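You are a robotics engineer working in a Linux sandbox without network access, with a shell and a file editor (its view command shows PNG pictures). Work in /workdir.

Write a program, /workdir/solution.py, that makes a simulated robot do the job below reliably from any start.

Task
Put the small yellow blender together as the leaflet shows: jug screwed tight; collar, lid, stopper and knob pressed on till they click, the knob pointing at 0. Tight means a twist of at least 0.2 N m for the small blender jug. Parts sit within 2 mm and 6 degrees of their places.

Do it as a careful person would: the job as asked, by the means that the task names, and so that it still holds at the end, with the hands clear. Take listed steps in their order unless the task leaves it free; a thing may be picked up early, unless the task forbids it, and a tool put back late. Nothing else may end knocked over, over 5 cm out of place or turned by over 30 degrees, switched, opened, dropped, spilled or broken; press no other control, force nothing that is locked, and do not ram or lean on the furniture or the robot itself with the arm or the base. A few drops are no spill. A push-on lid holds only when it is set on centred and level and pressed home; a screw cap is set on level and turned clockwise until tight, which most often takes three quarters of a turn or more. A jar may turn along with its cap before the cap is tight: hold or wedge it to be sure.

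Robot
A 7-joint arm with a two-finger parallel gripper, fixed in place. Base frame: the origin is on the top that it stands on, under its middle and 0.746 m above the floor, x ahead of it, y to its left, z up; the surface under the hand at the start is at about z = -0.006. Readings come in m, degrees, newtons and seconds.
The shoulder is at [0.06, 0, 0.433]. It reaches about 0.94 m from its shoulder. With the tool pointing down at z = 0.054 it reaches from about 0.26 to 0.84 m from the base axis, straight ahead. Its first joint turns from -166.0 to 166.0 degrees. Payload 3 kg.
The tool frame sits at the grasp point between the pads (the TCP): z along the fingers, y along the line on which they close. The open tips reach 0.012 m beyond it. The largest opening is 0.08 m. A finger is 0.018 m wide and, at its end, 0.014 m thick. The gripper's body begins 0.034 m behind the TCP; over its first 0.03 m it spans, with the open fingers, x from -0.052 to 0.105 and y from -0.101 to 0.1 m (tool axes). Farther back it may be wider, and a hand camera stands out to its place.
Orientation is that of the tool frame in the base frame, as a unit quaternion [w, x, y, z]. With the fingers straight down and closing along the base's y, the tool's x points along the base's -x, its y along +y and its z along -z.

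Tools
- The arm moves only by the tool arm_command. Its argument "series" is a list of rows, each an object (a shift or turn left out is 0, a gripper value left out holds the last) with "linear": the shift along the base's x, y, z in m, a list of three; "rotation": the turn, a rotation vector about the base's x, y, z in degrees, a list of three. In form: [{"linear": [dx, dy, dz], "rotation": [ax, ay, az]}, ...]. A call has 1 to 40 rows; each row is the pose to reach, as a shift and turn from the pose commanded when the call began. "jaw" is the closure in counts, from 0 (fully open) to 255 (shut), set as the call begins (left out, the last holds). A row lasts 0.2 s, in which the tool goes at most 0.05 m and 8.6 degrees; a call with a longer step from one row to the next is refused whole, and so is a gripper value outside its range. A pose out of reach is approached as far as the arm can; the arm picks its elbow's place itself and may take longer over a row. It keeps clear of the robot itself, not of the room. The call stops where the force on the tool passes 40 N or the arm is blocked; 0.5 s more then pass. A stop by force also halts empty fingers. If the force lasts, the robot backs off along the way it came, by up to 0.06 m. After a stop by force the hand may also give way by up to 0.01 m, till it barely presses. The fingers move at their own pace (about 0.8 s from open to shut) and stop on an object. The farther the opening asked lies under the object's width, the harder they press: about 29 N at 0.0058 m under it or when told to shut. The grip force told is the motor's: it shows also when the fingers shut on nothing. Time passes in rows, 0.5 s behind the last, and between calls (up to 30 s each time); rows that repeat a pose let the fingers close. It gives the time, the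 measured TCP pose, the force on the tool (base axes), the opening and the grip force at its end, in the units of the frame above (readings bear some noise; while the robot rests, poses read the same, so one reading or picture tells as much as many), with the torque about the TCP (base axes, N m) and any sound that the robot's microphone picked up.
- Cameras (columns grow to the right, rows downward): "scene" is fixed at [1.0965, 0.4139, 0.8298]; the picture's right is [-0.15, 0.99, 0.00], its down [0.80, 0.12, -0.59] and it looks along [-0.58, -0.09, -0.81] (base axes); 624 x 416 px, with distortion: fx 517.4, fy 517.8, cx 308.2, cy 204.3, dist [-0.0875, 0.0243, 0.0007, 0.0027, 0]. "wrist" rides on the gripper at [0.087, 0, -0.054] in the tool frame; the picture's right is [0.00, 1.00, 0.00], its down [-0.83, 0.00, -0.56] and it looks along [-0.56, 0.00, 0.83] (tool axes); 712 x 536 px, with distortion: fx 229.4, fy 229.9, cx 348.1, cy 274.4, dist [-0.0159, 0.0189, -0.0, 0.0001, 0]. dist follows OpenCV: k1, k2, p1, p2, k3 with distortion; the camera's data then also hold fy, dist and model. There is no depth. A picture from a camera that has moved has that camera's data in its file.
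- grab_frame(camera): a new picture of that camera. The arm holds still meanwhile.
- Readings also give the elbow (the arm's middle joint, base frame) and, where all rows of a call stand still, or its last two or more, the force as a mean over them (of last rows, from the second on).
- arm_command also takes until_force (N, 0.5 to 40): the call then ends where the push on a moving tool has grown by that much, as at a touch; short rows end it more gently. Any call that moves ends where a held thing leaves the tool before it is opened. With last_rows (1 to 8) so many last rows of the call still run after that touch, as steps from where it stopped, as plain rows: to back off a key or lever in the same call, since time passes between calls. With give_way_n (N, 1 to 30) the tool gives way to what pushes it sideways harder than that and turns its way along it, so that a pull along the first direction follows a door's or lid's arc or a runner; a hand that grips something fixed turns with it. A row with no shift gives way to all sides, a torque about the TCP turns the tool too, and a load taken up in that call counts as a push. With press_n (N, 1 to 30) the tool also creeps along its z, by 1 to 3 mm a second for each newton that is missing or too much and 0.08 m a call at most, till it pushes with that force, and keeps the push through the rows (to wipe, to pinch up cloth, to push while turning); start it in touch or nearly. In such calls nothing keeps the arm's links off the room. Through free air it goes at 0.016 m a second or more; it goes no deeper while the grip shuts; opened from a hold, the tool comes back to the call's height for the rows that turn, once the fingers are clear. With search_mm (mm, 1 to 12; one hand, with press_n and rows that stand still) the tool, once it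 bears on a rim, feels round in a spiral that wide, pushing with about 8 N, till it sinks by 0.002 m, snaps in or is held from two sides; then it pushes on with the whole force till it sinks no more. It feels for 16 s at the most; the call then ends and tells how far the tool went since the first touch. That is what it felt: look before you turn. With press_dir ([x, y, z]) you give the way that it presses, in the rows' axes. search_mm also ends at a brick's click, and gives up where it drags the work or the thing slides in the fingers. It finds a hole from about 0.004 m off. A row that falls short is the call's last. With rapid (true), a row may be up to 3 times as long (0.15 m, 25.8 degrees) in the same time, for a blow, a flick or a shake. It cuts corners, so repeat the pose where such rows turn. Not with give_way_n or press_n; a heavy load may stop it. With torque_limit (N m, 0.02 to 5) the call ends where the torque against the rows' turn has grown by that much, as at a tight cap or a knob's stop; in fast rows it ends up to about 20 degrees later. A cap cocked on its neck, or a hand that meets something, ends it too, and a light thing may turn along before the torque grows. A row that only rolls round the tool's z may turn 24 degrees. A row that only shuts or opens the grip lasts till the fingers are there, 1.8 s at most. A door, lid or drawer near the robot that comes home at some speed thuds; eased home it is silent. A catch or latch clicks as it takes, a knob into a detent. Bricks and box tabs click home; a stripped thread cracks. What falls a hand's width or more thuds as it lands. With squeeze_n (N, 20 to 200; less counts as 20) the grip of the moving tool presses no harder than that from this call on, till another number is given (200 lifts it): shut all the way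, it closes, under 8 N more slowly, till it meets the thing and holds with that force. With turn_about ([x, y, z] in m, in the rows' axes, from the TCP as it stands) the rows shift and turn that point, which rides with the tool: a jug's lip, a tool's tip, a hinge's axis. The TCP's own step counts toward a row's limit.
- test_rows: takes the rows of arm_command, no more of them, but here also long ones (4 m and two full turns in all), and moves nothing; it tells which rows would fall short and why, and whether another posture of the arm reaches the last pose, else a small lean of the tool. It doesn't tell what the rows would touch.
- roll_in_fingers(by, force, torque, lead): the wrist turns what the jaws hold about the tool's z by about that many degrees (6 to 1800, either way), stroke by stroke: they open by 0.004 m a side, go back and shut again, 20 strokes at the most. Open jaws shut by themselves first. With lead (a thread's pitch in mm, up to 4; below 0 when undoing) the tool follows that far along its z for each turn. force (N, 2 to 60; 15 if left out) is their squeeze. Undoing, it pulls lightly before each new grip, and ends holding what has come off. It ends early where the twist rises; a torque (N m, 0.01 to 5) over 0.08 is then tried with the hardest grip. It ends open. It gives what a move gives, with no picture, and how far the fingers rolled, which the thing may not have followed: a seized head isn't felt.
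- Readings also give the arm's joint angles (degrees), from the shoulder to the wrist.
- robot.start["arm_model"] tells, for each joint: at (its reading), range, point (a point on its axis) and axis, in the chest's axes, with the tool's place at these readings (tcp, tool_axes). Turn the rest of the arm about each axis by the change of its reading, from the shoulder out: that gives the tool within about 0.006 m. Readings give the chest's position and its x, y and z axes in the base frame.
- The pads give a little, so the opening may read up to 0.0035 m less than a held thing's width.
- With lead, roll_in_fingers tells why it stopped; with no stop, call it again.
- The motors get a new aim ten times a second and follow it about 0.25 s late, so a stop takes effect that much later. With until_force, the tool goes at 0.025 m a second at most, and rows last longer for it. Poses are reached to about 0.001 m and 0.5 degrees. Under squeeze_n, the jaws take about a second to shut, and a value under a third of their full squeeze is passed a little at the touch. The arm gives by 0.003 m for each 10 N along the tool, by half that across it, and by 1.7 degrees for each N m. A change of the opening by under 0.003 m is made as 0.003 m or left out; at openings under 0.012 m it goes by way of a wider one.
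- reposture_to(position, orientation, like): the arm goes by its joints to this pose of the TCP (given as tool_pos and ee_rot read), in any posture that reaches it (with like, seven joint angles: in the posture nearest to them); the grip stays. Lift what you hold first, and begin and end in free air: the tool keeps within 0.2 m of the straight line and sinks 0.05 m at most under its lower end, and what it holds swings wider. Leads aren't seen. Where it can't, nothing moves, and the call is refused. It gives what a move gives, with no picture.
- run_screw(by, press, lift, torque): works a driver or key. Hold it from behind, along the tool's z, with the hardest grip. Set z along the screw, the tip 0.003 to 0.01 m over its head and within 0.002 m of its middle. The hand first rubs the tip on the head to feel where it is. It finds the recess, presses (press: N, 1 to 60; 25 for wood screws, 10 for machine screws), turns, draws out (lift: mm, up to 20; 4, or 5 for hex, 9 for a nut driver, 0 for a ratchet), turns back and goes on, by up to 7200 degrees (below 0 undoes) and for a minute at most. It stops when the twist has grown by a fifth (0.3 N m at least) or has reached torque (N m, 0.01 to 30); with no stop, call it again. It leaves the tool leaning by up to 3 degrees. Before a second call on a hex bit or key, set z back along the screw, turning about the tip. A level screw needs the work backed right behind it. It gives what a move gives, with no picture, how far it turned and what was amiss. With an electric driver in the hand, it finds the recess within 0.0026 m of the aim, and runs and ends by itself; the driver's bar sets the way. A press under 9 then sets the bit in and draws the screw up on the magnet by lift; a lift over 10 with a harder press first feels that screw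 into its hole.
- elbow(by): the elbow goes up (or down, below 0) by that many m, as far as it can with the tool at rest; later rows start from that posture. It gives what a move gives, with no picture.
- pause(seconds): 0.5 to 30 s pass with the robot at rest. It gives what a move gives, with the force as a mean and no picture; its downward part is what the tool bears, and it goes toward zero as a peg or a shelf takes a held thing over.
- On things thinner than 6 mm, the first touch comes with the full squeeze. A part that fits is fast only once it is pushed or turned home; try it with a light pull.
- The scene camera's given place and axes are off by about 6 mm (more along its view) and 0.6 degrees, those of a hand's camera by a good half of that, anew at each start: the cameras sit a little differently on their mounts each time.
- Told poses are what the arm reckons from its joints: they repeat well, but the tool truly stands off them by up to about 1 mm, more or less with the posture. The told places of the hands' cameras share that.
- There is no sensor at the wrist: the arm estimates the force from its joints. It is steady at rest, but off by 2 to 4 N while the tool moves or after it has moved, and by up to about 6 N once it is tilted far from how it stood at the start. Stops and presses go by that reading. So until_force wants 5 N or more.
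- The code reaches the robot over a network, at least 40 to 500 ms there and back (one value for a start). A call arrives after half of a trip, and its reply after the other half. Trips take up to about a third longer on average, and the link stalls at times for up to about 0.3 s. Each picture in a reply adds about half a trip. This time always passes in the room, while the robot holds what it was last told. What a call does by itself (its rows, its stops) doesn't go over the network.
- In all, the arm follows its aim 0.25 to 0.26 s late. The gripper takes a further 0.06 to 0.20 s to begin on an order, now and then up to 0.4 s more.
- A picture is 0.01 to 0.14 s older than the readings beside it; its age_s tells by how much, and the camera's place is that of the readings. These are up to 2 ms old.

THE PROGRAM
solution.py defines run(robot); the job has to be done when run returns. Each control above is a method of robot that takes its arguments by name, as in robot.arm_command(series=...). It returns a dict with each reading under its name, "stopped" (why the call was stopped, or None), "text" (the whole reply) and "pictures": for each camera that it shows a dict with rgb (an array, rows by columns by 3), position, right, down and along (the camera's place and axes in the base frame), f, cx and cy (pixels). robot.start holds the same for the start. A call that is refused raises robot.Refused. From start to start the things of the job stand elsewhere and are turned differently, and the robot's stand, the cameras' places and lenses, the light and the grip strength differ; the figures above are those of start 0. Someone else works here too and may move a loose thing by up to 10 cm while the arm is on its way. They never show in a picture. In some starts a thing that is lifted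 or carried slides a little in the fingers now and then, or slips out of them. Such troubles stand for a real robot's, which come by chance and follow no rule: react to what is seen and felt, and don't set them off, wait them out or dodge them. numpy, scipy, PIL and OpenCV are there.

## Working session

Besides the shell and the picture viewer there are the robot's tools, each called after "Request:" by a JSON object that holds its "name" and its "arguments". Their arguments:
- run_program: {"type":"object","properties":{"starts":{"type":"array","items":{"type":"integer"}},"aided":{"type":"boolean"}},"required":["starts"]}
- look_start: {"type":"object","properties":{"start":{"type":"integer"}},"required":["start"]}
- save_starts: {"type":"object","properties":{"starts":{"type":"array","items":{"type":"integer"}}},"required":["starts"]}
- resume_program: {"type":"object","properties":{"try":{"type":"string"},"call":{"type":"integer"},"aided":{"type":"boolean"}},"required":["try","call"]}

Start 0 reads:
time_s: 0.0
tool_pos: [0.4928, 0.2654, 0.2902]
ee_rot: [-0.001, 0.0, 1.0, 0.0]
ft_force: [0.0, 0.0, 0.0]
torque: [0.0, 0.0, 0.0]
opening: 0.0801
grip_force: 0.0
joint angles: [29.5, 5.3, 2.0, 135.0, -0.3, 39.8, 31.7]
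elbow: [0.1549, 0.0572, 0.7401]
chest position: [-0.0002, -0.0001, 0.4332]
chest axes: [[1.0, 0.0002, 0.0], [-0.0002, 1.0, 0.0], [0.0, 0.0, 1.0]]
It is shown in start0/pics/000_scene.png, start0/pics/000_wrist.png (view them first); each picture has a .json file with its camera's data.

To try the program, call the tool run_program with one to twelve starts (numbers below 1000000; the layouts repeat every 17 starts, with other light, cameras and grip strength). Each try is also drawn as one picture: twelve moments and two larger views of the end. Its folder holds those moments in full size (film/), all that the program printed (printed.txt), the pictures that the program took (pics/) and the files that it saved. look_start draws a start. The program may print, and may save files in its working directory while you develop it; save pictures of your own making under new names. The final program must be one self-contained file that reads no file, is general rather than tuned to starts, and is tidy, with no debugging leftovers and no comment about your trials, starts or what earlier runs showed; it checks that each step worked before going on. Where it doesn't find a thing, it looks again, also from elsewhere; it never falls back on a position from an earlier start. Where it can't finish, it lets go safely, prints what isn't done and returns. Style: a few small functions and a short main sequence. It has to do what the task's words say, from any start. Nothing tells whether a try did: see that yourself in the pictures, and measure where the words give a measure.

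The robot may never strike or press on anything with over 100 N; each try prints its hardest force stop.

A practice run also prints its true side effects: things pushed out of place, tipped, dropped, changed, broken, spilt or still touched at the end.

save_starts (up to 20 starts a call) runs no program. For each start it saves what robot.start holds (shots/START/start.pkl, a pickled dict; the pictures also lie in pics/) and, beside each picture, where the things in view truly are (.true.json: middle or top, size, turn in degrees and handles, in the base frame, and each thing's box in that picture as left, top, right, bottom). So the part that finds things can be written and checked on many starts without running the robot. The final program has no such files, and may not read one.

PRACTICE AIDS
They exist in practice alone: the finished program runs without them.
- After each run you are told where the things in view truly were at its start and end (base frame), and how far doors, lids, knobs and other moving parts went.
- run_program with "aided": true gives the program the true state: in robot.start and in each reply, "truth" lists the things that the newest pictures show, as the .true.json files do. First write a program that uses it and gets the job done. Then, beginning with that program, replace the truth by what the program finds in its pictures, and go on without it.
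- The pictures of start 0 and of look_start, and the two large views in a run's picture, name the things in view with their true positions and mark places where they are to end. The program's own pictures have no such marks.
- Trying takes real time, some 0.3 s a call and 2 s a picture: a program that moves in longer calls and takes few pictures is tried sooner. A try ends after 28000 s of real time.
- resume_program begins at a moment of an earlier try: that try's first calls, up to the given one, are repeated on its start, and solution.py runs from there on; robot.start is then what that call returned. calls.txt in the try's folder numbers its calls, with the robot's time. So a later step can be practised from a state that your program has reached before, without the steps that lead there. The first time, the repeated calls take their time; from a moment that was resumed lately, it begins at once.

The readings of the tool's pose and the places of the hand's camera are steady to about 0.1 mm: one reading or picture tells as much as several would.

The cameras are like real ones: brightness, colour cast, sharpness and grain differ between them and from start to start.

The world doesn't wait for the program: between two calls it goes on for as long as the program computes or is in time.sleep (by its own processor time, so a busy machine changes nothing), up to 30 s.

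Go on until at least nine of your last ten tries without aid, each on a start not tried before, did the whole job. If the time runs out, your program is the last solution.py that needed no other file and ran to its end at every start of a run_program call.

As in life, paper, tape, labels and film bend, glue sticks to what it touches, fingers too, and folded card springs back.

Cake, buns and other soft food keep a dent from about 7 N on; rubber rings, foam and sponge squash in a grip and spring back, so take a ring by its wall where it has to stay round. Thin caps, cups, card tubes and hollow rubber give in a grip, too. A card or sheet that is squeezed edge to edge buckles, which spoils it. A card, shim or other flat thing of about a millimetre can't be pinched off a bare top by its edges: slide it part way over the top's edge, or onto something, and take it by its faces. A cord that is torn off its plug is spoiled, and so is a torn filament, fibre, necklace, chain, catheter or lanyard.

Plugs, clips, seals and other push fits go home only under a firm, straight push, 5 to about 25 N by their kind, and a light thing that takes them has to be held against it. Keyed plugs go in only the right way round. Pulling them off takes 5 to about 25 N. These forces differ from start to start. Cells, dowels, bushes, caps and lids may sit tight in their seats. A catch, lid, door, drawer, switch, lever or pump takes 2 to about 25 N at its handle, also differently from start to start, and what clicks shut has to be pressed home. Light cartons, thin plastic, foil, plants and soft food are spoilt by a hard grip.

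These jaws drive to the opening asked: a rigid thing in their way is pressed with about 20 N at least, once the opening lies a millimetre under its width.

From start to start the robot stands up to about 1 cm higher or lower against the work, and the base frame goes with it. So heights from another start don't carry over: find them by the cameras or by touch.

```bash
cd /workdir; ls -laR . | head -50; cat start0/pics/*.json; nproc; free -g; python3 -c "import cv2, scipy, numpy; print(cv2.__version__, scipy.__version__, numpy.__version__)"
```

```text
.:
total 16
drwxr-xr-x  4 agent agent 4096 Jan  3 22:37 .
drwxr-xr-x 22 root  root  4096 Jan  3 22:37 ..
drwxr-xr-x  2 agent agent 4096 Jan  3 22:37 pics
drwxr-xr-x  3 agent agent 4096 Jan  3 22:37 start0

./pics:
total 8
drwxr-xr-x 2 agent agent 4096 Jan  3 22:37 .
drwxr-xr-x 4 agent agent 4096 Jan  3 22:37 ..

./start0:
total 12
drwxr-xr-x 3 agent agent 4096 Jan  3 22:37 .
drwxr-xr-x 4 agent agent 4096 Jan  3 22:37 ..
drwxr-xr-x 2 agent agent 4096 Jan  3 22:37 pics

./start0/pics:
total 840
drwxr-xr-x 2 agent agent   4096 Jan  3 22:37 .
drwxr-xr-x 3 agent agent   4096 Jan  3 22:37 ..
-rw-r--r-- 1 agent agent    275 Jan  1  1970 000_scene.json
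-rw-r--r-- 1 agent agent 339047 Jan  1  1970 000_scene.png
-rw-r--r-- 1 agent agent    270 Jan  1  1970 000_wrist.json
-rw-r--r-- 1 agent agent 502863 Jan  1  1970 000_wrist.png
{"position": [1.0965, 0.4139, 0.8298], "right": [-0.1492, 0.9888, 0.0], "down": [0.7978, 0.1204, -0.5908], "along": [-0.5842, -0.0881, -0.8068], "f": 517.4, "cx": 308.2, "cy": 204.3, "fy": 517.8, "dist": [-0.0875, 0.0243, 0.0007, 0.0027, 0], "model": "radial", "age_s": 0.07}{"position": [0.4059, 0.2659, 0.3442], "right": [0.0008, 1.0, 0.0018], "down": [0.8278, -0.0017, 0.5611], "along": [0.5611, 0.001, -0.8278], "f": 229.4, "cx": 348.1, "cy": 274.4, "fy": 229.9, "dist": [-0.0159, 0.0189, -0.0, 0.0001, 0], "model": "radial", "age_s": 0.029}2
               total        used        free      shared  buff/cache   available
Mem:               3           0           3           0           0           3
Swap:              0           0           0
4.12.0 1.16.1 2.3.5
```

View /workdir/start0/pics/000_scene.png

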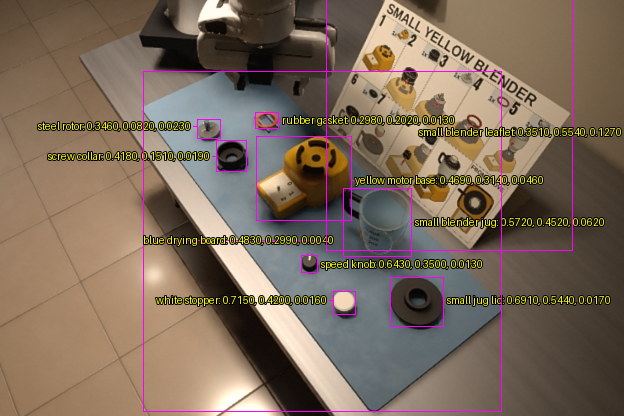

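View /workdir/start0/pics/000_wrist.png

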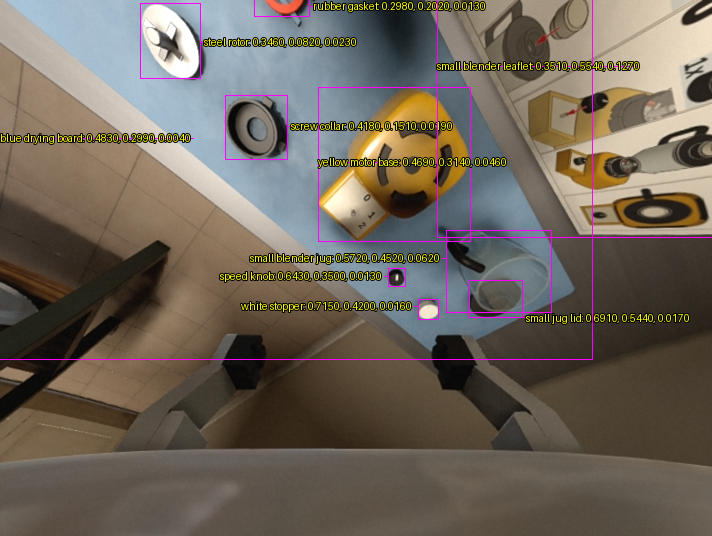

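Request:
{"name": "save_starts", "arguments": {"starts": [0,1,2,3,4,5,6,7,8,9,10,11,12,13,14,15,16]}}

```text
shots/0: start.pkl, pics/000_scene.true.json, pics/000_wrist.true.json
shots/1: start.pkl, pics/000_scene.true.json, pics/000_wrist.true.json
shots/2: start.pkl, pics/000_scene.true.json, pics/000_wrist.true.json
shots/3: start.pkl, pics/000_scene.true.json, pics/000_wrist.true.json
shots/4: start.pkl, pics/000_scene.true.json, pics/000_wrist.true.json
shots/5: start.pkl, pics/000_scene.true.json, pics/000_wrist.true.json
shots/6: start.pkl, pics/000_scene.true.json, pics/000_wrist.true.json
shots/7: start.pkl, pics/000_scene.true.json, pics/000_wrist.true.json
shots/8: start.pkl, pics/000_scene.true.json, pics/000_wrist.true.json
shots/9: start.pkl, pics/000_scene.true.json, pics/000_wrist.true.json
shots/10: start.pkl, pics/000_scene.true.json, pics/000_wrist.true.json
shots/11: start.pkl, pics/000_scene.true.json, pics/000_wrist.true.json
shots/12: start.pkl, pics/000_scene.true.json, pics/000_wrist.true.json
shots/13: start.pkl, pics/000_scene.true.json, pics/000_wrist.true.json
shots/14: start.pkl, pics/000_scene.true.json, pics/000_wrist.true.json
shots/15: start.pkl, pics/000_scene.true.json, pics/000_wrist.true.json
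shots/16: start.pkl, pics/000_scene.true.json, pics/000_wrist.true.json
```

```bash
cd /workdir; ls -R shots/0; cat shots/0/pics/000_scene.true.json; echo; python3 -c "
import pickle
d=pickle.load(open('shots/0/start.pkl','rb'))
for k,v in d.items():
    if k=='pictures':
        for c,p in v.items():
            print(c,{a:(b if a!='rgb' else b.shape) for a,b in p.items()})
    else: print(k,v)
"
```

```text
shots/0:
pics
start.pkl

shots/0/pics:
000_scene.json
000_scene.png
000_scene.true.json
000_wrist.json
000_wrist.png
000_wrist.true.json
{"time_s": 0.0, "things": [{"name": "yellow motor base", "centre": [0.469, 0.314, 0.046], "size": [0.12, 0.178, 0.083], "yaw": 44.0, "tilt": 0, "foot_top_z": [0.004, 0.087], "box": [256, 136, 351, 220]}, {"name": "steel rotor", "centre": [0.346, 0.082, 0.023], "size": [0.049, 0.049, 0.036], "yaw": 44.0, "tilt": 0, "foot_top_z": [0.005, 0.041], "box": [197, 119, 220, 138]}, {"name": "rubber gasket", "centre": [0.298, 0.202, 0.013], "size": [0.049, 0.049, 0.004], "yaw": 44.0, "tilt": 0, "foot_top_z": [0.011, 0.015], "box": [255, 112, 278, 128]}, {"name": "screw collar", "centre": [0.418, 0.151, 0.019], "size": [0.073, 0.073, 0.03], "yaw": 56.0, "tilt": 0, "foot_top_z": [0.004, 0.034], "box": [216, 140, 246, 171]}, {"name": "small blender jug", "centre": [0.572, 0.452, 0.062], "size": [0.127, 0.088, 0.115], "yaw": 64.0, "tilt": 0, "foot_top_z": [0.004, 0.119], "box": [343, 188, 411, 256]}, {"name": "small jug lid", "centre": [0.691, 0.544, 0.017], "size": [0.089, 0.091, 0.026], "yaw": 44.0, "tilt": 0, "foot_top_z": [0.004, 0.03], "box": [390, 277, 443, 326]}, {"name": "white stopper", "centre": [0.715, 0.42, 0.016], "size": [0.037, 0.037, 0.023], "yaw": 44.0, "tilt": 0, "foot_top_z": [0.004, 0.027], "box": [333, 291, 355, 314]}, {"name":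 "speed knob", "centre": [0.643, 0.35, 0.013], "size": [0.028, 0.028, 0.017], "yaw": 94.0, "tilt": 0, "foot_top_z": [0.004, 0.021], "box": [301, 255, 317, 272]}, {"name": "blue drying board", "centre": [0.483, 0.299, 0.004], "size": [0.84, 0.3, 0.019], "yaw": 44.0, "tilt": 0, "foot_top_z": [-0.006, 0.013], "box": [143, 71, 501, 411]}, {"name": "small blender leaflet", "centre": [0.351, 0.554, 0.127], "size": [0.42, 0.193, 0.265], "yaw": 47.0, "tilt": 0, "foot_top_z": [-0.006, 0.259], "box": [326, -4, 572, 250]}]}
stopped None
text time_s: 0.0
tool_pos: [0.4928, 0.2654, 0.2902]
ee_rot: [-0.001, 0.0, 1.0, 0.0]
ft_force: [0.0, 0.0, 0.0]
torque: [0.0, 0.0, 0.0]
opening: 0.0801
grip_force: 0.0
joint angles: [29.5, 5.3, 2.0, 135.0, -0.3, 39.8, 31.7]
elbow: [0.1549, 0.0572, 0.7401]
chest position: [-0.0002, -0.0001, 0.4332]
chest axes: [[1.0, 0.0002, 0.0], [-0.0002, 1.0, 0.0], [0.0, 0.0, 1.0]]
time_s 0.0
tool_pos [0.4928, 0.2654, 0.2902]
ee_rot [-0.001, 0.0, 1.0, 0.0]
ft_force [0.0, 0.0, 0.0]
torque [0.0, 0.0, 0.0]
opening 0.0801
grip_force 0.0
joint angles [29.5, 5.3, 2.0, 135.0, -0.3, 39.8, 31.7]
elbow [0.1549, 0.0572, 0.7401]
chest position [-0.0002, -0.0001, 0.4332]
chest axes [[1.0, 0.0002, 0.0], [-0.0002, 1.0, 0.0], [0.0, 0.0, 1.0]]
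scene {'position': array([1.0965, 0.4139, 0.8298]), 'right': array([-0.1492,  0.9888,  0.    ]), 'down': array([ 0.7978,  0.1204, -0.5908]), 'along': array([-0.5842, -0.0881, -0.8068]), 'f': 517.4, 'cx': 308.2, 'cy': 204.3, 'fy': 517.8, 'dist': array([-0.0875,  0.0243,  0.0007,  0.0027,  0.    ]), 'model': 'radial', 'age_s': 0.07, 'rgb': (416, 624, 3)}
wrist {'position': array([0.4059, 0.2659, 0.3442]), 'right': array([8.0e-04, 1.0e+00, 1.8e-03]), 'down': array([ 0.8278, -0.0017,  0.5611]), 'along': array([ 0.5611,  0.001 , -0.8278]), 'f': 229.4, 'cx': 348.1, 'cy': 274.4, 'fy': 229.9, 'dist': array([-0.0159,  0.0189, -0.    ,  0.0001,  0.    ]), 'model': 'radial', 'age_s': 0.029, 'rgb': (536, 712, 3)}
arm_model {'at': [29.5, 5.25, 2.0, 135.04, -0.28, 39.78, 31.73], 'range': [[-164.0, 164.0], [-99.0, 99.0], [-164.0, 164.0], [6.0, 174.0], [-164.0, 164.0], [-33.0, 179.0], [-209.0, 119.0]], 'point': [[0.06, 0.0, 0.0], [0.06, 0.0, 0.0], [0.0852, 0.0143, 0.3147], [0.1552, 0.0572, 0.3072], [0.4181, 0.2192, 0.0645], [0.4181, 0.2192, 0.0645], [0.4929, 0.2654, -0.0426]], 'axis': [[0.0, 0.0, 1.0], [-0.4924, 0.8704, 0.0], [0.0797, 0.0451, 0.9958], [-0.5224, 0.8527, 0.0032], [0.5435, 0.3359, -0.7693], [-0.5257, 0.8507, 0.0], [-0.001, -0.0006, -1.0]], 'slides': [False, False, False, False, False, False, False], 'tcp': [0.4928, 0.2653, -0.1426], 'tool_axes': [[-1.0, 0.0003, 0.001], [0.0003, 1.0, -0.0006], [-0.001, -0.0006, -1.0]]}
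```

```bash
cd /workdir; cat > tools.py <<'E'
import json,glob,pickle,numpy as np,cv2
from PIL import Image
def truth(s):
    t={}
    for c in('scene','wrist'):
        for x in json.load(open(f'shots/{s}/pics/000_{c}.true.json'))['things']: t[x['name']]=x
    return t
def montage(ims,n,out,scale=1):
    ims=[np.array(Image.open(i).convert('RGB')) if isinstance(i,str) else i for i in ims]
    if scale!=1: ims=[cv2.resize(i,None,fx=scale,fy=scale,interpolation=cv2.INTER_CUBIC if scale>1 else cv2.INTER_AREA) for i in ims]
    h=max(i.shape[0] for i in ims);w=max(i.shape[1] for i in ims)
    r=(len(ims)+n-1)//n
    M=np.zeros((r*h,n*w,3),np.uint8)
    for k,i in enumerate(ims): M[k//n*h:k//n*h+i.shape[0],k%n*w:k%n*w+i.shape[1]]=i
    Image.fromarray(M).save(out)
E
mkdir -p v; python3 -c "
from tools import *
for s in range(17):
    t=truth(s); d=pickle.load(open(f'shots/{s}/start.pkl','rb'))
    print(s,d['tool_pos'],d['ee_rot'],d['pictures']['scene']['position'])
    for n,x in t.items(): print('    %-22s'%n,x['centre'],x['size'],x['yaw'],x['foot_top_z'], {k:v for k,v in x.items() if k not in('name','centre','size','yaw','tilt','foot_top_z','box')} or '') if s<5 else None
montage([f'shots/{s}/pics/000_scene.png' for s in range(9)],3,'v/a.png')
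montage([f'shots/{s}/pics/000_scene.png' for s in range(9,17)],3,'v/b.png')
"
```

```text
0 [0.4928, 0.2654, 0.2902] [-0.001, 0.0, 1.0, 0.0] [1.0965 0.4139 0.8298]
    yellow motor base      [0.469, 0.314, 0.046] [0.12, 0.178, 0.083] 44.0 [0.004, 0.087] 
    steel rotor            [0.346, 0.082, 0.023] [0.049, 0.049, 0.036] 44.0 [0.005, 0.041] 
    rubber gasket          [0.298, 0.202, 0.013] [0.049, 0.049, 0.004] 44.0 [0.011, 0.015] 
    screw collar           [0.418, 0.151, 0.019] [0.073, 0.073, 0.03] 56.0 [0.004, 0.034] 
    small blender jug      [0.572, 0.452, 0.062] [0.127, 0.088, 0.115] 64.0 [0.004, 0.119] 
    small jug lid          [0.691, 0.544, 0.017] [0.089, 0.091, 0.026] 44.0 [0.004, 0.03] 
    white stopper          [0.715, 0.42, 0.016] [0.037, 0.037, 0.023] 44.0 [0.004, 0.027] 
    speed knob             [0.643, 0.35, 0.013] [0.028, 0.028, 0.017] 94.0 [0.004, 0.021] 
    blue drying board      [0.483, 0.299, 0.004] [0.84, 0.3, 0.019] 44.0 [-0.006, 0.013] 
    small blender leaflet  [0.351, 0.554, 0.127] [0.42, 0.193, 0.265] 47.0 [-0.006, 0.259] 
1 [0.2457, 0.4573, 0.3027] [-0.001, 0.002, 1.0, -0.001] [ 0.4496 -0.3484  0.6669]
    yellow motor base      [0.457, 0.33, 0.049] [0.12, 0.178, 0.083] 46.0 [0.007, 0.09] 
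    steel rotor            [0.34, 0.095, 0.026] [0.049, 0.049, 0.036] 46.0 [0.008, 0.044] 
    rubber gasket          [0.289, 0.215, 0.016] [0.049, 0.049, 0.004] 46.0 [0.014, 0.018] 
    screw collar           [0.41, 0.167, 0.022] [0.073, 0.073, 0.03] 58.0 [0.007, 0.037] 
    small blender jug      [0.557, 0.471, 0.065] [0.127, 0.088, 0.115] 66.0 [0.007, 0.122] 
    small jug lid          [0.674, 0.566, 0.02] [0.089, 0.091, 0.026] 46.0 [0.007, 0.033] 
    white stopper          [0.7, 0.442, 0.019] [0.037, 0.037, 0.023] 46.0 [0.007, 0.03] 
    speed knob             [0.63, 0.371, 0.016] [0.028, 0.028, 0.017] 96.0 [0.007, 0.024] 
    small blender leaflet  [0.227, 0.507, 0.13] [0.42, 0.193, 0.265] 47.0 [-0.003, 0.262] 
    blue drying board      [0.472, 0.316, 0.007] [0.84, 0.3, 0.019] 46.0 [-0.003, 0.016] 
2 [0.3563, 0.3366, 0.3439] [0.0, 0.0, 1.0, 0.0] [ 0.5962 -0.4443  0.7464]
    yellow motor base      [0.545, 0.206, 0.042] [0.12, 0.178, 0.083] 31.0 [0.001, 0.084] 
    steel rotor            [0.373, 0.008, 0.02] [0.049, 0.049, 0.036] 31.0 [0.002, 0.038] 
    rubber gasket          [0.354, 0.136, 0.009] [0.049, 0.049, 0.004] 31.0 [0.008, 0.011] 
    screw collar           [0.458, 0.059, 0.016] [0.073, 0.073, 0.03] 43.0 [0.001, 0.031] 
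    small blender jug      [0.678, 0.317, 0.058] [0.127, 0.088, 0.115] 51.0 [0.001, 0.116] 
    small jug lid          [0.815, 0.378, 0.014] [0.089, 0.091, 0.026] 31.0 [0.001, 0.027] 
    white stopper          [0.809, 0.252, 0.012] [0.037, 0.037, 0.023] 31.0 [0.001, 0.024] 
    speed knob             [0.723, 0.201, 0.009] [0.028, 0.028, 0.017] 81.0 [0.001, 0.018] 
    small blender leaflet  [0.455, 0.517, 0.123] [0.42, 0.193, 0.265] 44.0 [-0.009, 0.256] 
    blue drying board      [0.556, 0.188, 0.0] [0.84, 0.3, 0.019] 31.0 [-0.009, 0.01] 
3 [0.4885, 0.2723, 0.3219] [-0.001, 0.0, 1.0, 0.0] [1.1062 0.4134 0.8289]
    yellow motor base      [0.478, 0.31, 0.044] [0.12, 0.178, 0.083] 40.0 [0.003, 0.086] 
    steel rotor            [0.339, 0.087, 0.022] [0.049, 0.049, 0.036] 40.0 [0.004, 0.04] 
    rubber gasket          [0.3, 0.211, 0.011] [0.049, 0.049, 0.004] 40.0 [0.01, 0.013] 
    screw collar           [0.415, 0.151, 0.018] [0.073, 0.073, 0.03] 52.0 [0.003, 0.033] 
    small blender jug      [0.591, 0.441, 0.06] [0.127, 0.088, 0.115] 60.0 [0.003, 0.118] 
    small jug lid          [0.717, 0.523, 0.016] [0.089, 0.091, 0.026] 40.0 [0.003, 0.029] 
    white stopper          [0.731, 0.398, 0.014] [0.037, 0.037, 0.023] 40.0 [0.003, 0.026] 
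    speed knob             [0.654, 0.333, 0.011] [0.028, 0.028, 0.017] 90.0 [0.003, 0.02] 
    blue drying board      [0.491, 0.294, 0.002] [0.84, 0.3, 0.019] 40.0 [-0.007, 0.012] 
    small blender leaflet  [0.264, 0.499, 0.125] [0.42, 0.193, 0.265] 35.0 [-0.007, 0.258] 
4 [0.1257, 0.4918, 0.2762] [0.0, 0.0, 1.0, 0.001] [1.0901 0.2802 0.834 ]
    yellow motor base      [0.46, 0.324, 0.045] [0.12, 0.178, 0.083] 42.0 [0.004, 0.087] 
    steel rotor            [0.33, 0.095, 0.023] [0.049, 0.049, 0.036] 42.0 [0.005, 0.041] 
    rubber gasket          [0.286, 0.218, 0.013] [0.049, 0.049, 0.004] 42.0 [0.011, 0.014] 
    screw collar           [0.404, 0.163, 0.019] [0.073, 0.073, 0.03] 54.0 [0.004, 0.034] 
    small blender jug      [0.567, 0.459, 0.061] [0.127, 0.088, 0.115] 62.0 [0.004, 0.119] 
    small jug lid          [0.69, 0.547, 0.017] [0.089, 0.091, 0.026] 42.0 [0.004, 0.03] 
    white stopper          [0.709, 0.422, 0.015] [0.037, 0.037, 0.023] 42.0 [0.004, 0.027] 
    speed knob             [0.635, 0.354, 0.012] [0.028, 0.028, 0.017] 92.0 [0.004, 0.021] 
    small blender leaflet  [0.178, 0.491, 0.126] [0.42, 0.193, 0.265] 25.0 [-0.006, 0.259] 
5 [0.4362, 0.0489, 0.3586] [-0.001, 0.0, 1.0, 0.0] [0.9527 0.5636 0.8736]
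6 [0.517, 0.0955, 0.3647] [0.0, -0.001, 1.0, 0.0] [ 0.1297 -0.3149  0.705 ]
7 [0.479, -0.0741, 0.2972] [-0.001, -0.001, 1.0, 0.0] [ 0.625  -1.2119  1.0573]
8 [0.4832, 0.0476, 0.2854] [0.0, 0.0, 1.0, 0.0] [0.9561 0.6768 0.8207]
9 [0.0105, 0.4846, 0.3739] [0.0, 0.0, 1.0, -0.001] [ 0.5981 -0.3893  1.1289]
10 [0.2093, 0.4242, 0.2737] [0.0, -0.001, 1.0, -0.001] [ 0.2713 -0.632   0.8831]
11 [0.4834, -0.0616, 0.3037] [0.0, 0.0, 1.0, 0.0] [1.2502 0.0698 0.7278]
12 [0.4855, 0.1706, 0.2796] [-0.001, -0.001, 1.0, 0.0] [1.006  0.6133 0.8075]
13 [0.1714, 0.4537, 0.3129] [0.0, 0.0, 1.0, 0.0] [0.8406 0.8255 0.8156]
14 [0.4811, 0.286, 0.3038] [0.0, 0.0, 1.0, 0.0] [ 0.3053 -0.3713  0.7196]
15 [0.4314, 0.2219, 0.3451] [0.0, 0.0, 1.0, 0.0] [1.098  0.3007 0.8507]
16 [0.2847, 0.4345, 0.363] [0.0, 0.001, 1.0, 0.0] [1.1814 0.2392 0.7408]
```

View /workdir/v/a.png

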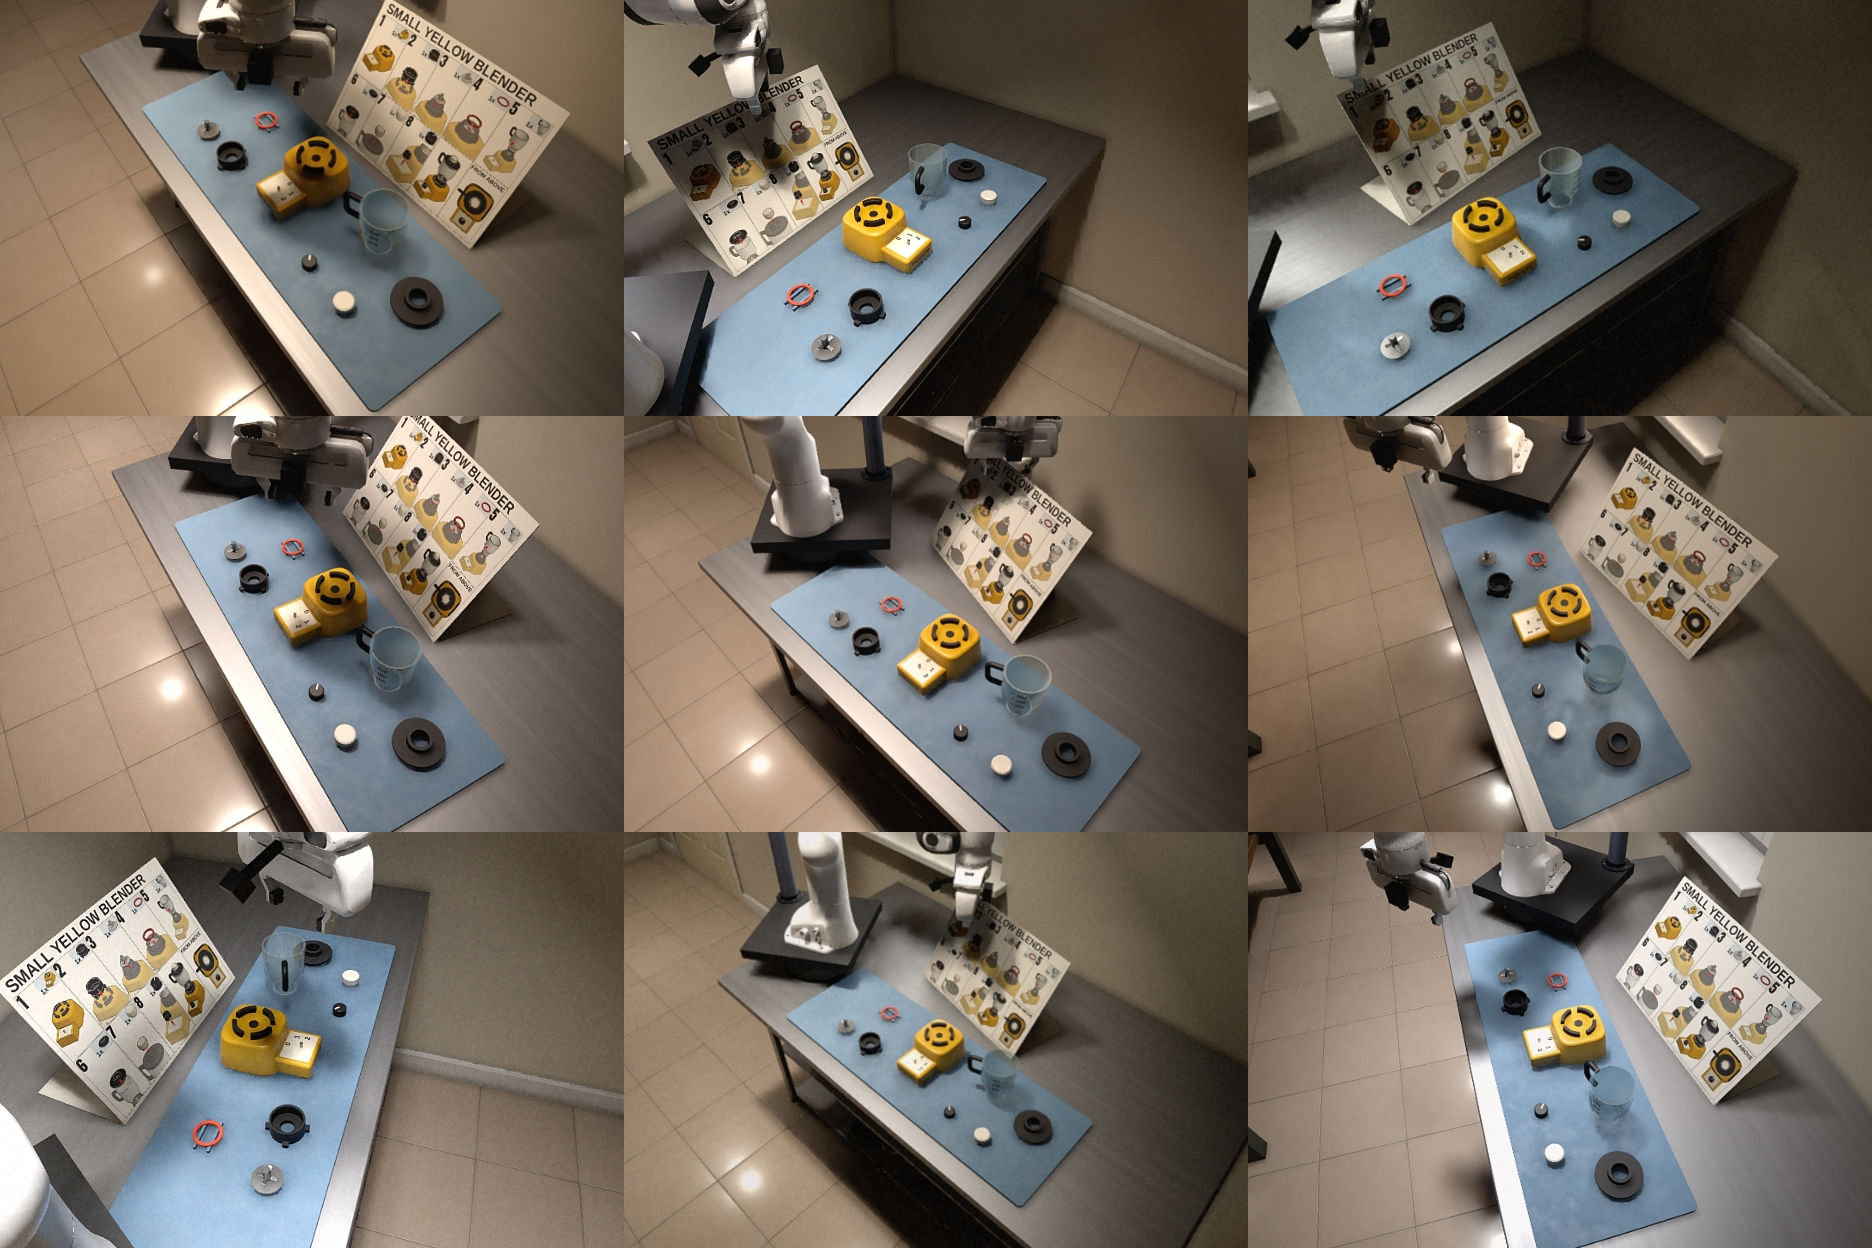

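View /workdir/v/b.png

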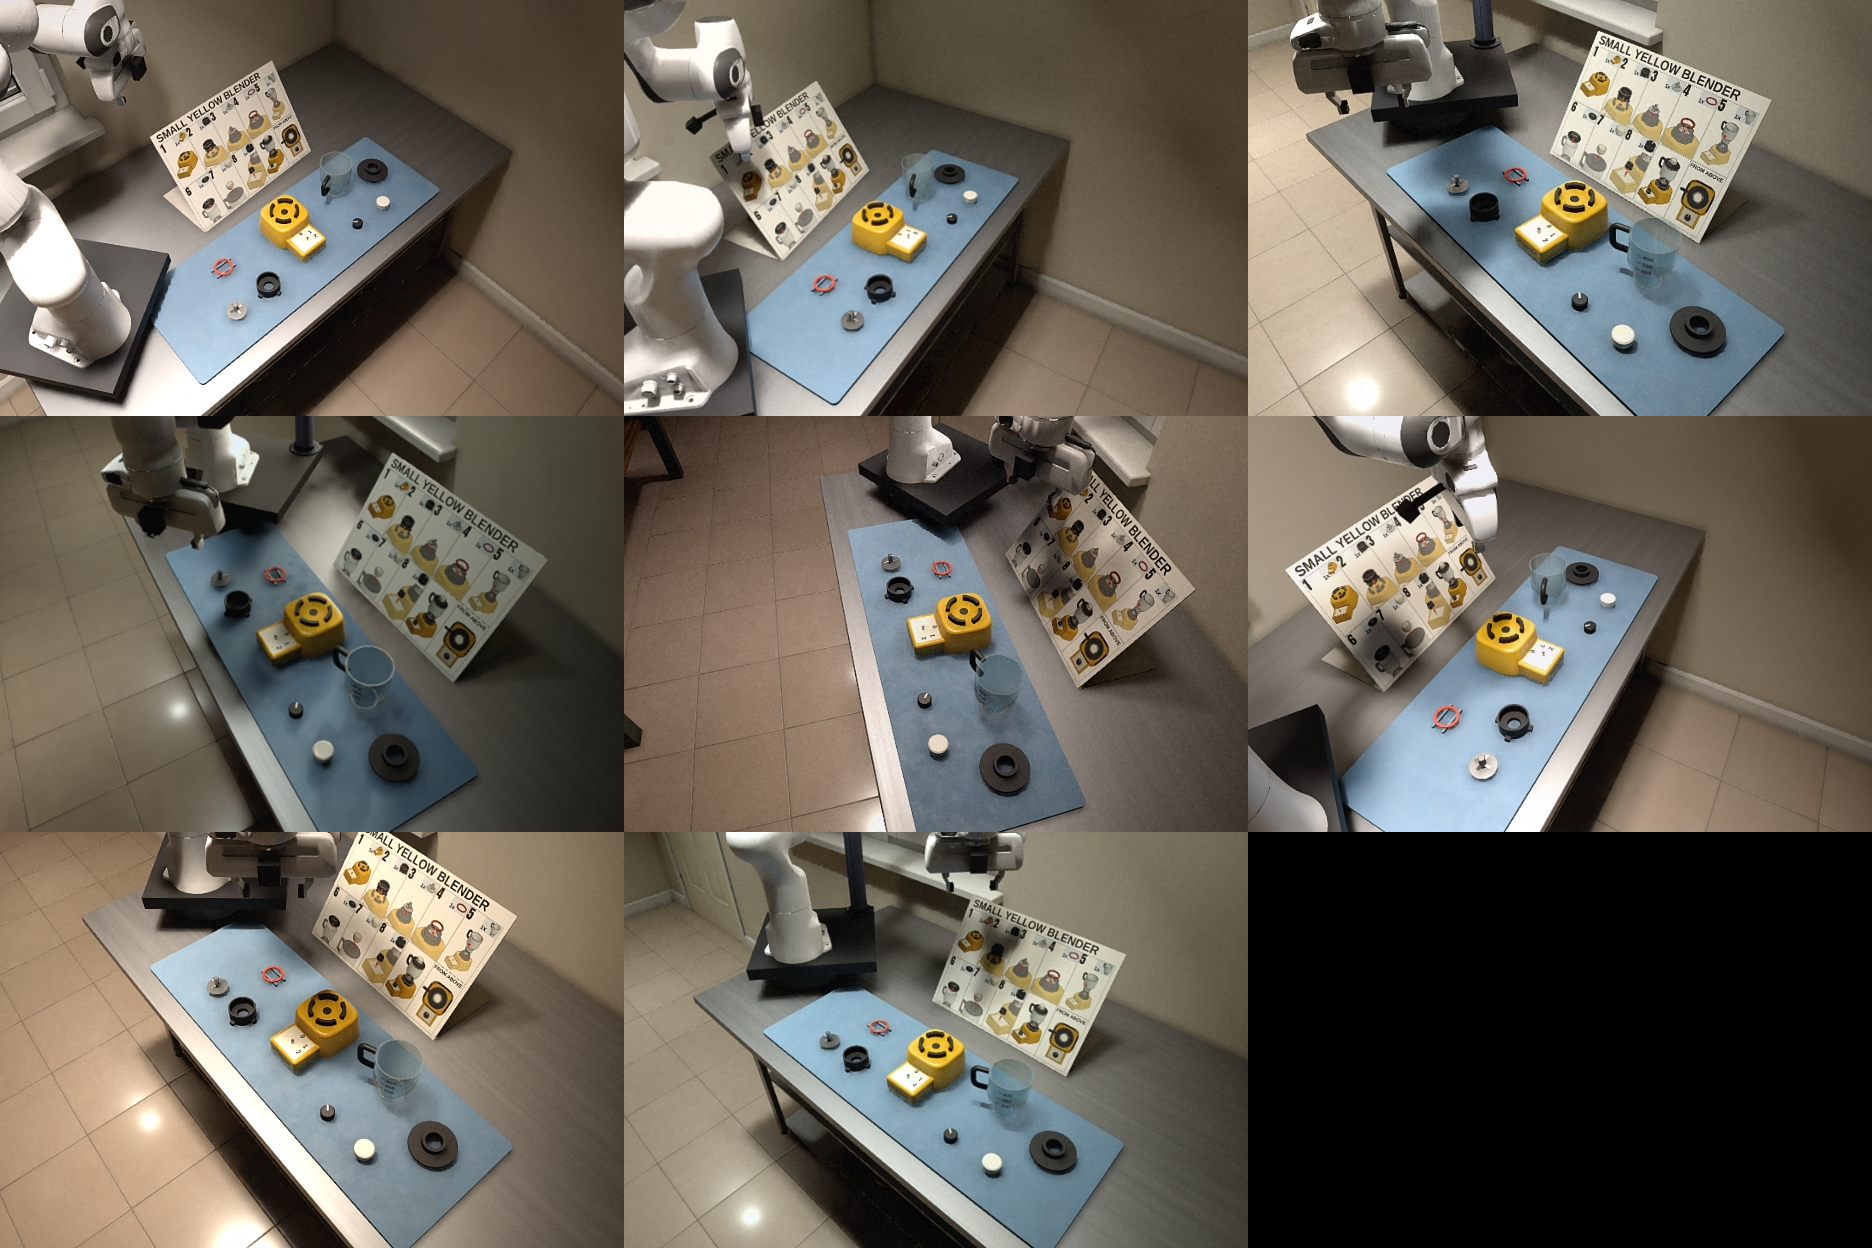

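```bash
cd /workdir; python3 -c "
from tools import *
np.set_printoptions(precision=3,suppress=True,linewidth=200)
for s in range(17):
    t=truth(s); b=t['yellow motor base']; 
    v=np.array(t['white stopper']['centre'])-t['steel rotor']['centre']
    a=np.arctan2(v[1],v[0])+np.radians(1.2)
    R=np.array([[np.cos(a),np.sin(a)],[-np.sin(a),np.cos(a)]])
    print(s,b['centre'],b['yaw'],round(np.degrees(a),1),b['foot_top_z'][0],'lid r %.3f'%np.hypot(*t['small jug lid']['centre'][:2]),'|',' '.join('%s(%d,%d,%d)'%(n.split()[-1][:4],*np.round(1000*R@(np.array(x['centre'][:2])-b['centre'][:2])),x['yaw']-b['yaw']) for n,x in sorted(t.items()) if 'base' not in n))
"
```

```text
0 [0.469, 0.314, 0.046] 44.0 43.7 0.004 lid r 0.879 | boar(0,-21,0) gask(-201,37,0) coll(-149,-83,12) jug(170,29,20) leaf(80,255,3) lid(319,13,0) knob(151,-94,50) roto(-249,-83,0) stop(251,-93,0)
1 [0.457, 0.33, 0.049] 46.0 45.1 0.007 lid r 0.880 | boar(1,-21,0) gask(-200,38,0) coll(-149,-82,12) jug(170,29,20) leaf(-37,288,1) lid(320,13,0) knob(151,-94,50) roto(-249,-83,0) stop(251,-93,0)
2 [0.545, 0.206, 0.042] 31.0 30.4 0.001 lid r 0.898 | boar(0,-21,0) gask(-200,36,0) coll(-149,-83,12) jug(171,28,20) leaf(80,314,13) lid(320,12,0) knob(151,-94,50) roto(-249,-84,0) stop(251,-94,0)
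3 [0.478, 0.31, 0.044] 40.0 39.6 0.003 lid r 0.887 | boar(0,-21,0) gask(-200,37,0) coll(-150,-82,12) jug(171,29,20) leaf(-44,282,-5) lid(320,12,0) knob(150,-95,50) roto(-249,-83,0) stop(251,-94,0)
4 [0.46, 0.324, 0.045] 42.0 42.0 0.004 lid r 0.881 | gask(-200,38,0) coll(-149,-82,12) jug(170,29,20) leaf(-98,313,-17) lid(320,12,0) knob(150,-95,50) roto(-250,-83,0) stop(251,-94,0)
5 [0.436, 0.35, 0.049] 46.0 45.6 0.007 lid r 0.877 | gask(-200,38,0) coll(-149,-82,12) jug(171,29,20) lid(320,12,0) knob(151,-94,50) roto(-250,-82,0) stop(251,-93,0)
6 [0.53, 0.189, 0.045] 30.0 29.7 0.004 lid r 0.878 | boar(0,-21,0) gask(-201,37,0) coll(-150,-83,12) jug(170,28,20) leaf(-4,266,-4) lid(320,11,0) knob(151,-95,50) roto(-250,-83,0) stop(251,-93,0)
7 [0.44, -0.34, 0.045] -31.0 -31.1 0.003 lid r 0.874 | boar(1,-21,0) gask(-200,37,0) coll(-149,-83,12) jug(171,28,20) leaf(-36,287,-12) lid(320,11,0) knob(151,-94,50) roto(-249,-83,0) stop(251,-94,0)
8 [0.433, 0.366, 0.048] 49.0 48.2 0.007 lid r 0.883 | boar(0,-21,0) gask(-200,37,0) coll(-149,-82,12) jug(170,29,20) lid(319,12,0) knob(150,-95,50) roto(-249,-83,0) stop(251,-93,0)
9 [0.416, 0.386, 0.05] 53.0 52.2 0.009 lid r 0.884 | gask(-200,37,0) coll(-149,-82,12) jug(171,28,20) leaf(32,280,4) lid(321,11,0) knob(151,-95,50) roto(-249,-83,0) stop(251,-94,0)
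10 [0.497, 0.294, 0.045] 39.0 38.3 0.003 lid r 0.895 | boar(0,-21,0) gask(-200,37,0) coll(-149,-82,12) jug(170,28,20) leaf(5,303,7) lid(320,12,0) knob(151,-94,50) roto(-249,-83,0) stop(252,-93,0)
11 [0.532, 0.242, 0.043] 29.0 28.9 0.002 lid r 0.903 | boar(0,-22,0) gask(-200,37,0) coll(-150,-83,12) jug(171,28,20) lid(320,10,0) knob(151,-95,50) roto(-250,-84,0) stop(251,-94,0)
12 [0.42, 0.381, 0.044] 50.0 49.4 0.002 lid r 0.884 | boar(0,-21,0) gask(-201,38,0) coll(-150,-82,12) jug(170,29,20) lid(319,11,0) knob(151,-95,50) roto(-250,-83,0) stop(250,-94,0)
13 [0.362, 0.429, 0.05] 59.0 58.6 0.008 lid r 0.879 | boar(1,-21,0) gask(-200,37,0) coll(-149,-83,12) jug(171,28,20) leaf(-14,314,0) lid(321,12,0) knob(152,-95,50) roto(-249,-83,0) stop(252,-94,0)
14 [0.535, 0.23, 0.043] 33.0 32.5 0.001 lid r 0.898 | boar(0,-21,0) gask(-201,37,0) coll(-150,-82,12) jug(170,29,20) leaf(-4,298,1) lid(320,12,0) knob(151,-95,50) roto(-250,-83,0) stop(250,-93,0)
15 [0.48, 0.294, 0.042] 41.0 40.4 0.0 lid r 0.880 | boar(1,-20,0) gask(-199,37,0) coll(-149,-82,12) jug(171,29,20) leaf(-52,295,-2) lid(320,12,0) knob(151,-94,50) roto(-249,-83,0) stop(251,-93,0)
16 [0.488, 0.316, 0.046] 41.0 40.9 0.004 lid r 0.899 | boar(1,-21,0) gask(-200,38,0) coll(-149,-81,12) jug(170,28,20) leaf(25,316,-1) lid(320,12,0) knob(151,-95,50) roto(-249,-83,0) stop(251,-93,0)
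```

Request:
{"name": "look_start", "arguments": {"start": 11}}

```text
time_s: 0.0
tool_pos: [0.4834, -0.0616, 0.3037]
ee_rot: [0.0, 0.0, 1.0, 0.0]
ft_force: [0.0, 0.0, 0.0]
torque: [0.0, 0.0, 0.0]
opening: 0.08
grip_force: 0.0
joint angles: [14.6, -9.3, -23.5, 149.6, -5.8, 39.1, -4.0]
elbow: [0.0909, -0.0259, 0.7569]
chest position: [-0.0, -0.0002, 0.433]
chest axes: [[1.0, 0.0, 0.0], [0.0, 1.0, 0.0], [0.0, 0.0, 1.0]]
pictures: runs/002_start11/pics/000_scene.png, runs/002_start11/pics/000_wrist.png
```

```bash
cd /workdir; cat > lib0.py <<'E'
import numpy as np, cv2, pickle
from scipy.spatial.transform import Rotation as Rot

DOWN = np.diag([-1.0, 1.0, -1.0])
def rz(a): return Rot.from_euler('z', a, degrees=True).as_matrix()
def ry(a): return Rot.from_euler('y', a, degrees=True).as_matrix()
def hand(yaw, lean=0.0):
    "lean>0: fingers point away from the camera side"
    return rz(yaw) @ ry(-lean) @ DOWN

class Arm:
    def __init__(s, robot):
        s.r = robot; s.last = robot.start
    @property
    def p(s): return np.array(s.last['tool_pos'])
    @property
    def R(s):
        w,x,y,z = s.last['ee_rot']; return Rot.from_quat([x,y,z,w]).as_matrix()
    def cmd(s, rows, **k):
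        s.last = s.r.arm_command(series=rows, **k); return s.last
    def go(s, p, R=None, step=0.045, hold=1, **k):
        R = s.R if R is None else R
        d = np.array(p)-s.p; w = Rot.from_matrix(R@s.R.T).as_rotvec(degrees=True)
        n = int(max(1, np.ceil(np.linalg.norm(d)/step), np.ceil(np.linalg.norm(w)/8)))
        rows=[{'linear':list(d*i/n),'rotation':list(w*i/n)} for i in list(range(1,n+1))+[n]*hold]
        return s.cmd(rows, **k)
def things(rep): return {t['name'].split()[-1]:t for t in rep['truth']}
E
cat lib0.py > solution.py; cat >> solution.py <<'E'
def run(robot):
    A=Arm(robot); T=things(robot.start); print(robot.start['truth'])
    L=T['leaflet']; c=np.array(L['centre']); yaw=L['yaw']
    A.go(A.p+[0,0,0.08])
    print(A.last['text']); print(A.last.keys(), A.last['pictures'].keys())
    for dx in(-0.12,0,0.12):
      for dy,z in ((-0.10,0.27),(-0.16,0.17)):
        p=c+rz(yaw)@[dx,dy,0]; p[2]=z
        A.go([p[0],p[1],0.3],hand(yaw+90,15))
        A.go(p,hand(yaw+90,15))
        print(A.last['text'])
        r=robot.grab_frame(camera='wrist')
    print(r['text'], r.keys())
E
```

```text
(no output)
```

Request:
{"name": "run_program", "arguments": {"starts": [0], "aided": true}}

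```text
start 0: the program ran to its end; ended at 26 s after 19 calls; force stops 0; side effects: none; picture: runs/003_start0/film.png
truly, at the start (base frame, m): yellow motor base middle [0.469, 0.314, 0.046], turned 44.0 degrees; steel rotor middle [0.346, 0.082, 0.023], turned 44.0 degrees; rubber gasket middle [0.298, 0.202, 0.013], turned 44.0 degrees; screw collar middle [0.418, 0.151, 0.019], turned 56.0 degrees; small blender jug middle [0.572, 0.452, 0.062], turned 64.0 degrees; small jug lid middle [0.691, 0.544, 0.017], turned 44.0 degrees; white stopper middle [0.715, 0.42, 0.016], turned 44.0 degrees; speed knob middle [0.643, 0.35, 0.013], turned 94.0 degrees; blue drying board middle [0.483, 0.299, 0.004], turned 44.0 degrees; small blender leaflet middle [0.351, 0.554, 0.127], turned 47.0 degrees
truly, at the end (base frame, m): yellow motor base middle [0.469, 0.314, 0.046], turned 44.0 degrees; steel rotor middle [0.346, 0.082, 0.023], turned 44.0 degrees; rubber gasket middle [0.298, 0.202, 0.013], turned 44.0 degrees; screw collar middle [0.418, 0.151, 0.019], turned 56.0 degrees; small blender jug middle [0.572, 0.452, 0.062], turned 64.0 degrees; small jug lid middle [0.691, 0.544, 0.017], turned 44.0 degrees; white stopper middle [0.715, 0.42, 0.016], turned 44.0 degrees; speed knob middle [0.643, 0.35, 0.013], turned 94.0 degrees; small blender leaflet middle [0.351, 0.554, 0.127], turned 47.0 degrees; blue drying board middle [0.483, 0.299, 0.004], turned 44.0 degrees

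opening: 0.0801
grip_force: 0.0
joint angles: [42.4, 5.0, 9.6, 139.5, 23.7, 36.3, -104.3]
elbow: [0.1311, 0.0839, 0.7411]
joints allow a turn about the tool's z of: [220.0, -100.0]
chest position: [-0.0002, -0.0001, 0.4332]
chest axes: [[1.0, 0.0, 0.0], [0.0, 1.0, 0.0], [0.0, 0.0, 1.0]]
time_s: 10.7
tool_pos: [0.3863, 0.3574, 0.1695]
ee_rot: [-0.049, 0.922, -0.363, -0.123]
ft_force: [1.7, -0.2, 0.7]
torque: [-0.02, 0.22, 0.02]
opening: 0.0801
grip_force: 0.1
joint angles: [39.5, 19.6, 6.6, 137.9, 30.7, 26.1, -119.4]
elbow: [0.1951, 0.1239, 0.7031]
joints allow a turn about the tool's z of: [250.0, -150.0]
chest position: [-0.0002, -0.0001, 0.4332]
chest axes: [[1.0, 0.0, 0.0], [0.0, 1.0, 0.0], [0.0, 0.0, 1.0]]
time_s: 14.4
tool_pos: [0.4236, 0.4848, 0.27]
ee_rot: [-0.048, 0.922, -0.365, -0.121]
ft_force: [1.3, 0.5, -1.1]
torque: [-0.17, 0.22, 0.04]
opening: 0.0801
grip_force: 0.0
joint angles: [44.7, 21.7, 5.9, 115.0, 18.6, 44.1, -100.3]
elbow: [0.191, 0.1421, 0.6958]
joints allow a turn about the tool's z of: [230.0, -150.0]
chest position: [-0.0002, -0.0001, 0.4332]
chest axes: [[1.0, 0.0, 0.0], [0.0, 1.0, 0.0], [0.0, 0.0, 1.0]]
time_s: 18.0
tool_pos: [0.4679, 0.4451, 0.1696]
ee_rot: [-0.048, 0.922, -0.364, -0.122]
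ft_force: [1.4, 0.0, -2.4]
torque: [0.04, 0.25, 0.12]
opening: 0.0801
grip_force: 0.1
joint angles: [40.5, 33.2, 4.9, 113.6, 21.5, 35.8, -110.0]
elbow: [0.2389, 0.162, 0.653]
joints allow a turn about the tool's z of: [250.0, -150.0]
chest position: [-0.0002, -0.0001, 0.4332]
chest axes: [[1.0, 0.0, 0.0], [0.0, 1.0, 0.0], [0.0, 0.0, 1.0]]
time_s: 21.8
tool_pos: [0.5059, 0.5733, 0.2692]
ee_rot: [-0.048, 0.922, -0.364, -0.12]
ft_force: [2.5, 1.1, -0.5]
torque: [-0.02, 0.24, 0.07]
opening: 0.0801
grip_force: 0.2
joint angles: [46.8, 41.4, 3.0, 82.3, 15.5, 56.7, -96.5]
elbow: [0.242, 0.2, 0.6162]
joints allow a turn about the tool's z of: [230.0, -140.0]
chest position: [-0.0002, -0.0001, 0.4332]
chest axes: [[1.0, 0.0, 0.0], [0.0, 1.0, 0.0], [0.0, 0.0, 1.0]]
time_s: 25.3
tool_pos: [0.5499, 0.5331, 0.1698]
ee_rot: [-0.048, 0.922, -0.364, -0.12]
ft_force: [1.3, -0.4, -0.6]
torque: [0.25, 0.27, 0.02]
opening: 0.0801
grip_force: 0.0
joint angles: [42.6, 50.8, 2.8, 80.9, 16.7, 50.1, -103.6]
elbow: [0.2759, 0.2041, 0.569]
joints allow a turn about the tool's z of: [240.0, -130.0]
chest position: [-0.0002, -0.0001, 0.4332]
chest axes: [[1.0, 0.0, 0.0], [0.0, 1.0, 0.0], [0.0, 0.0, 1.0]]
taken dict_keys(['stopped', 'text', 'taken', 'truth', 'pictures'])
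```

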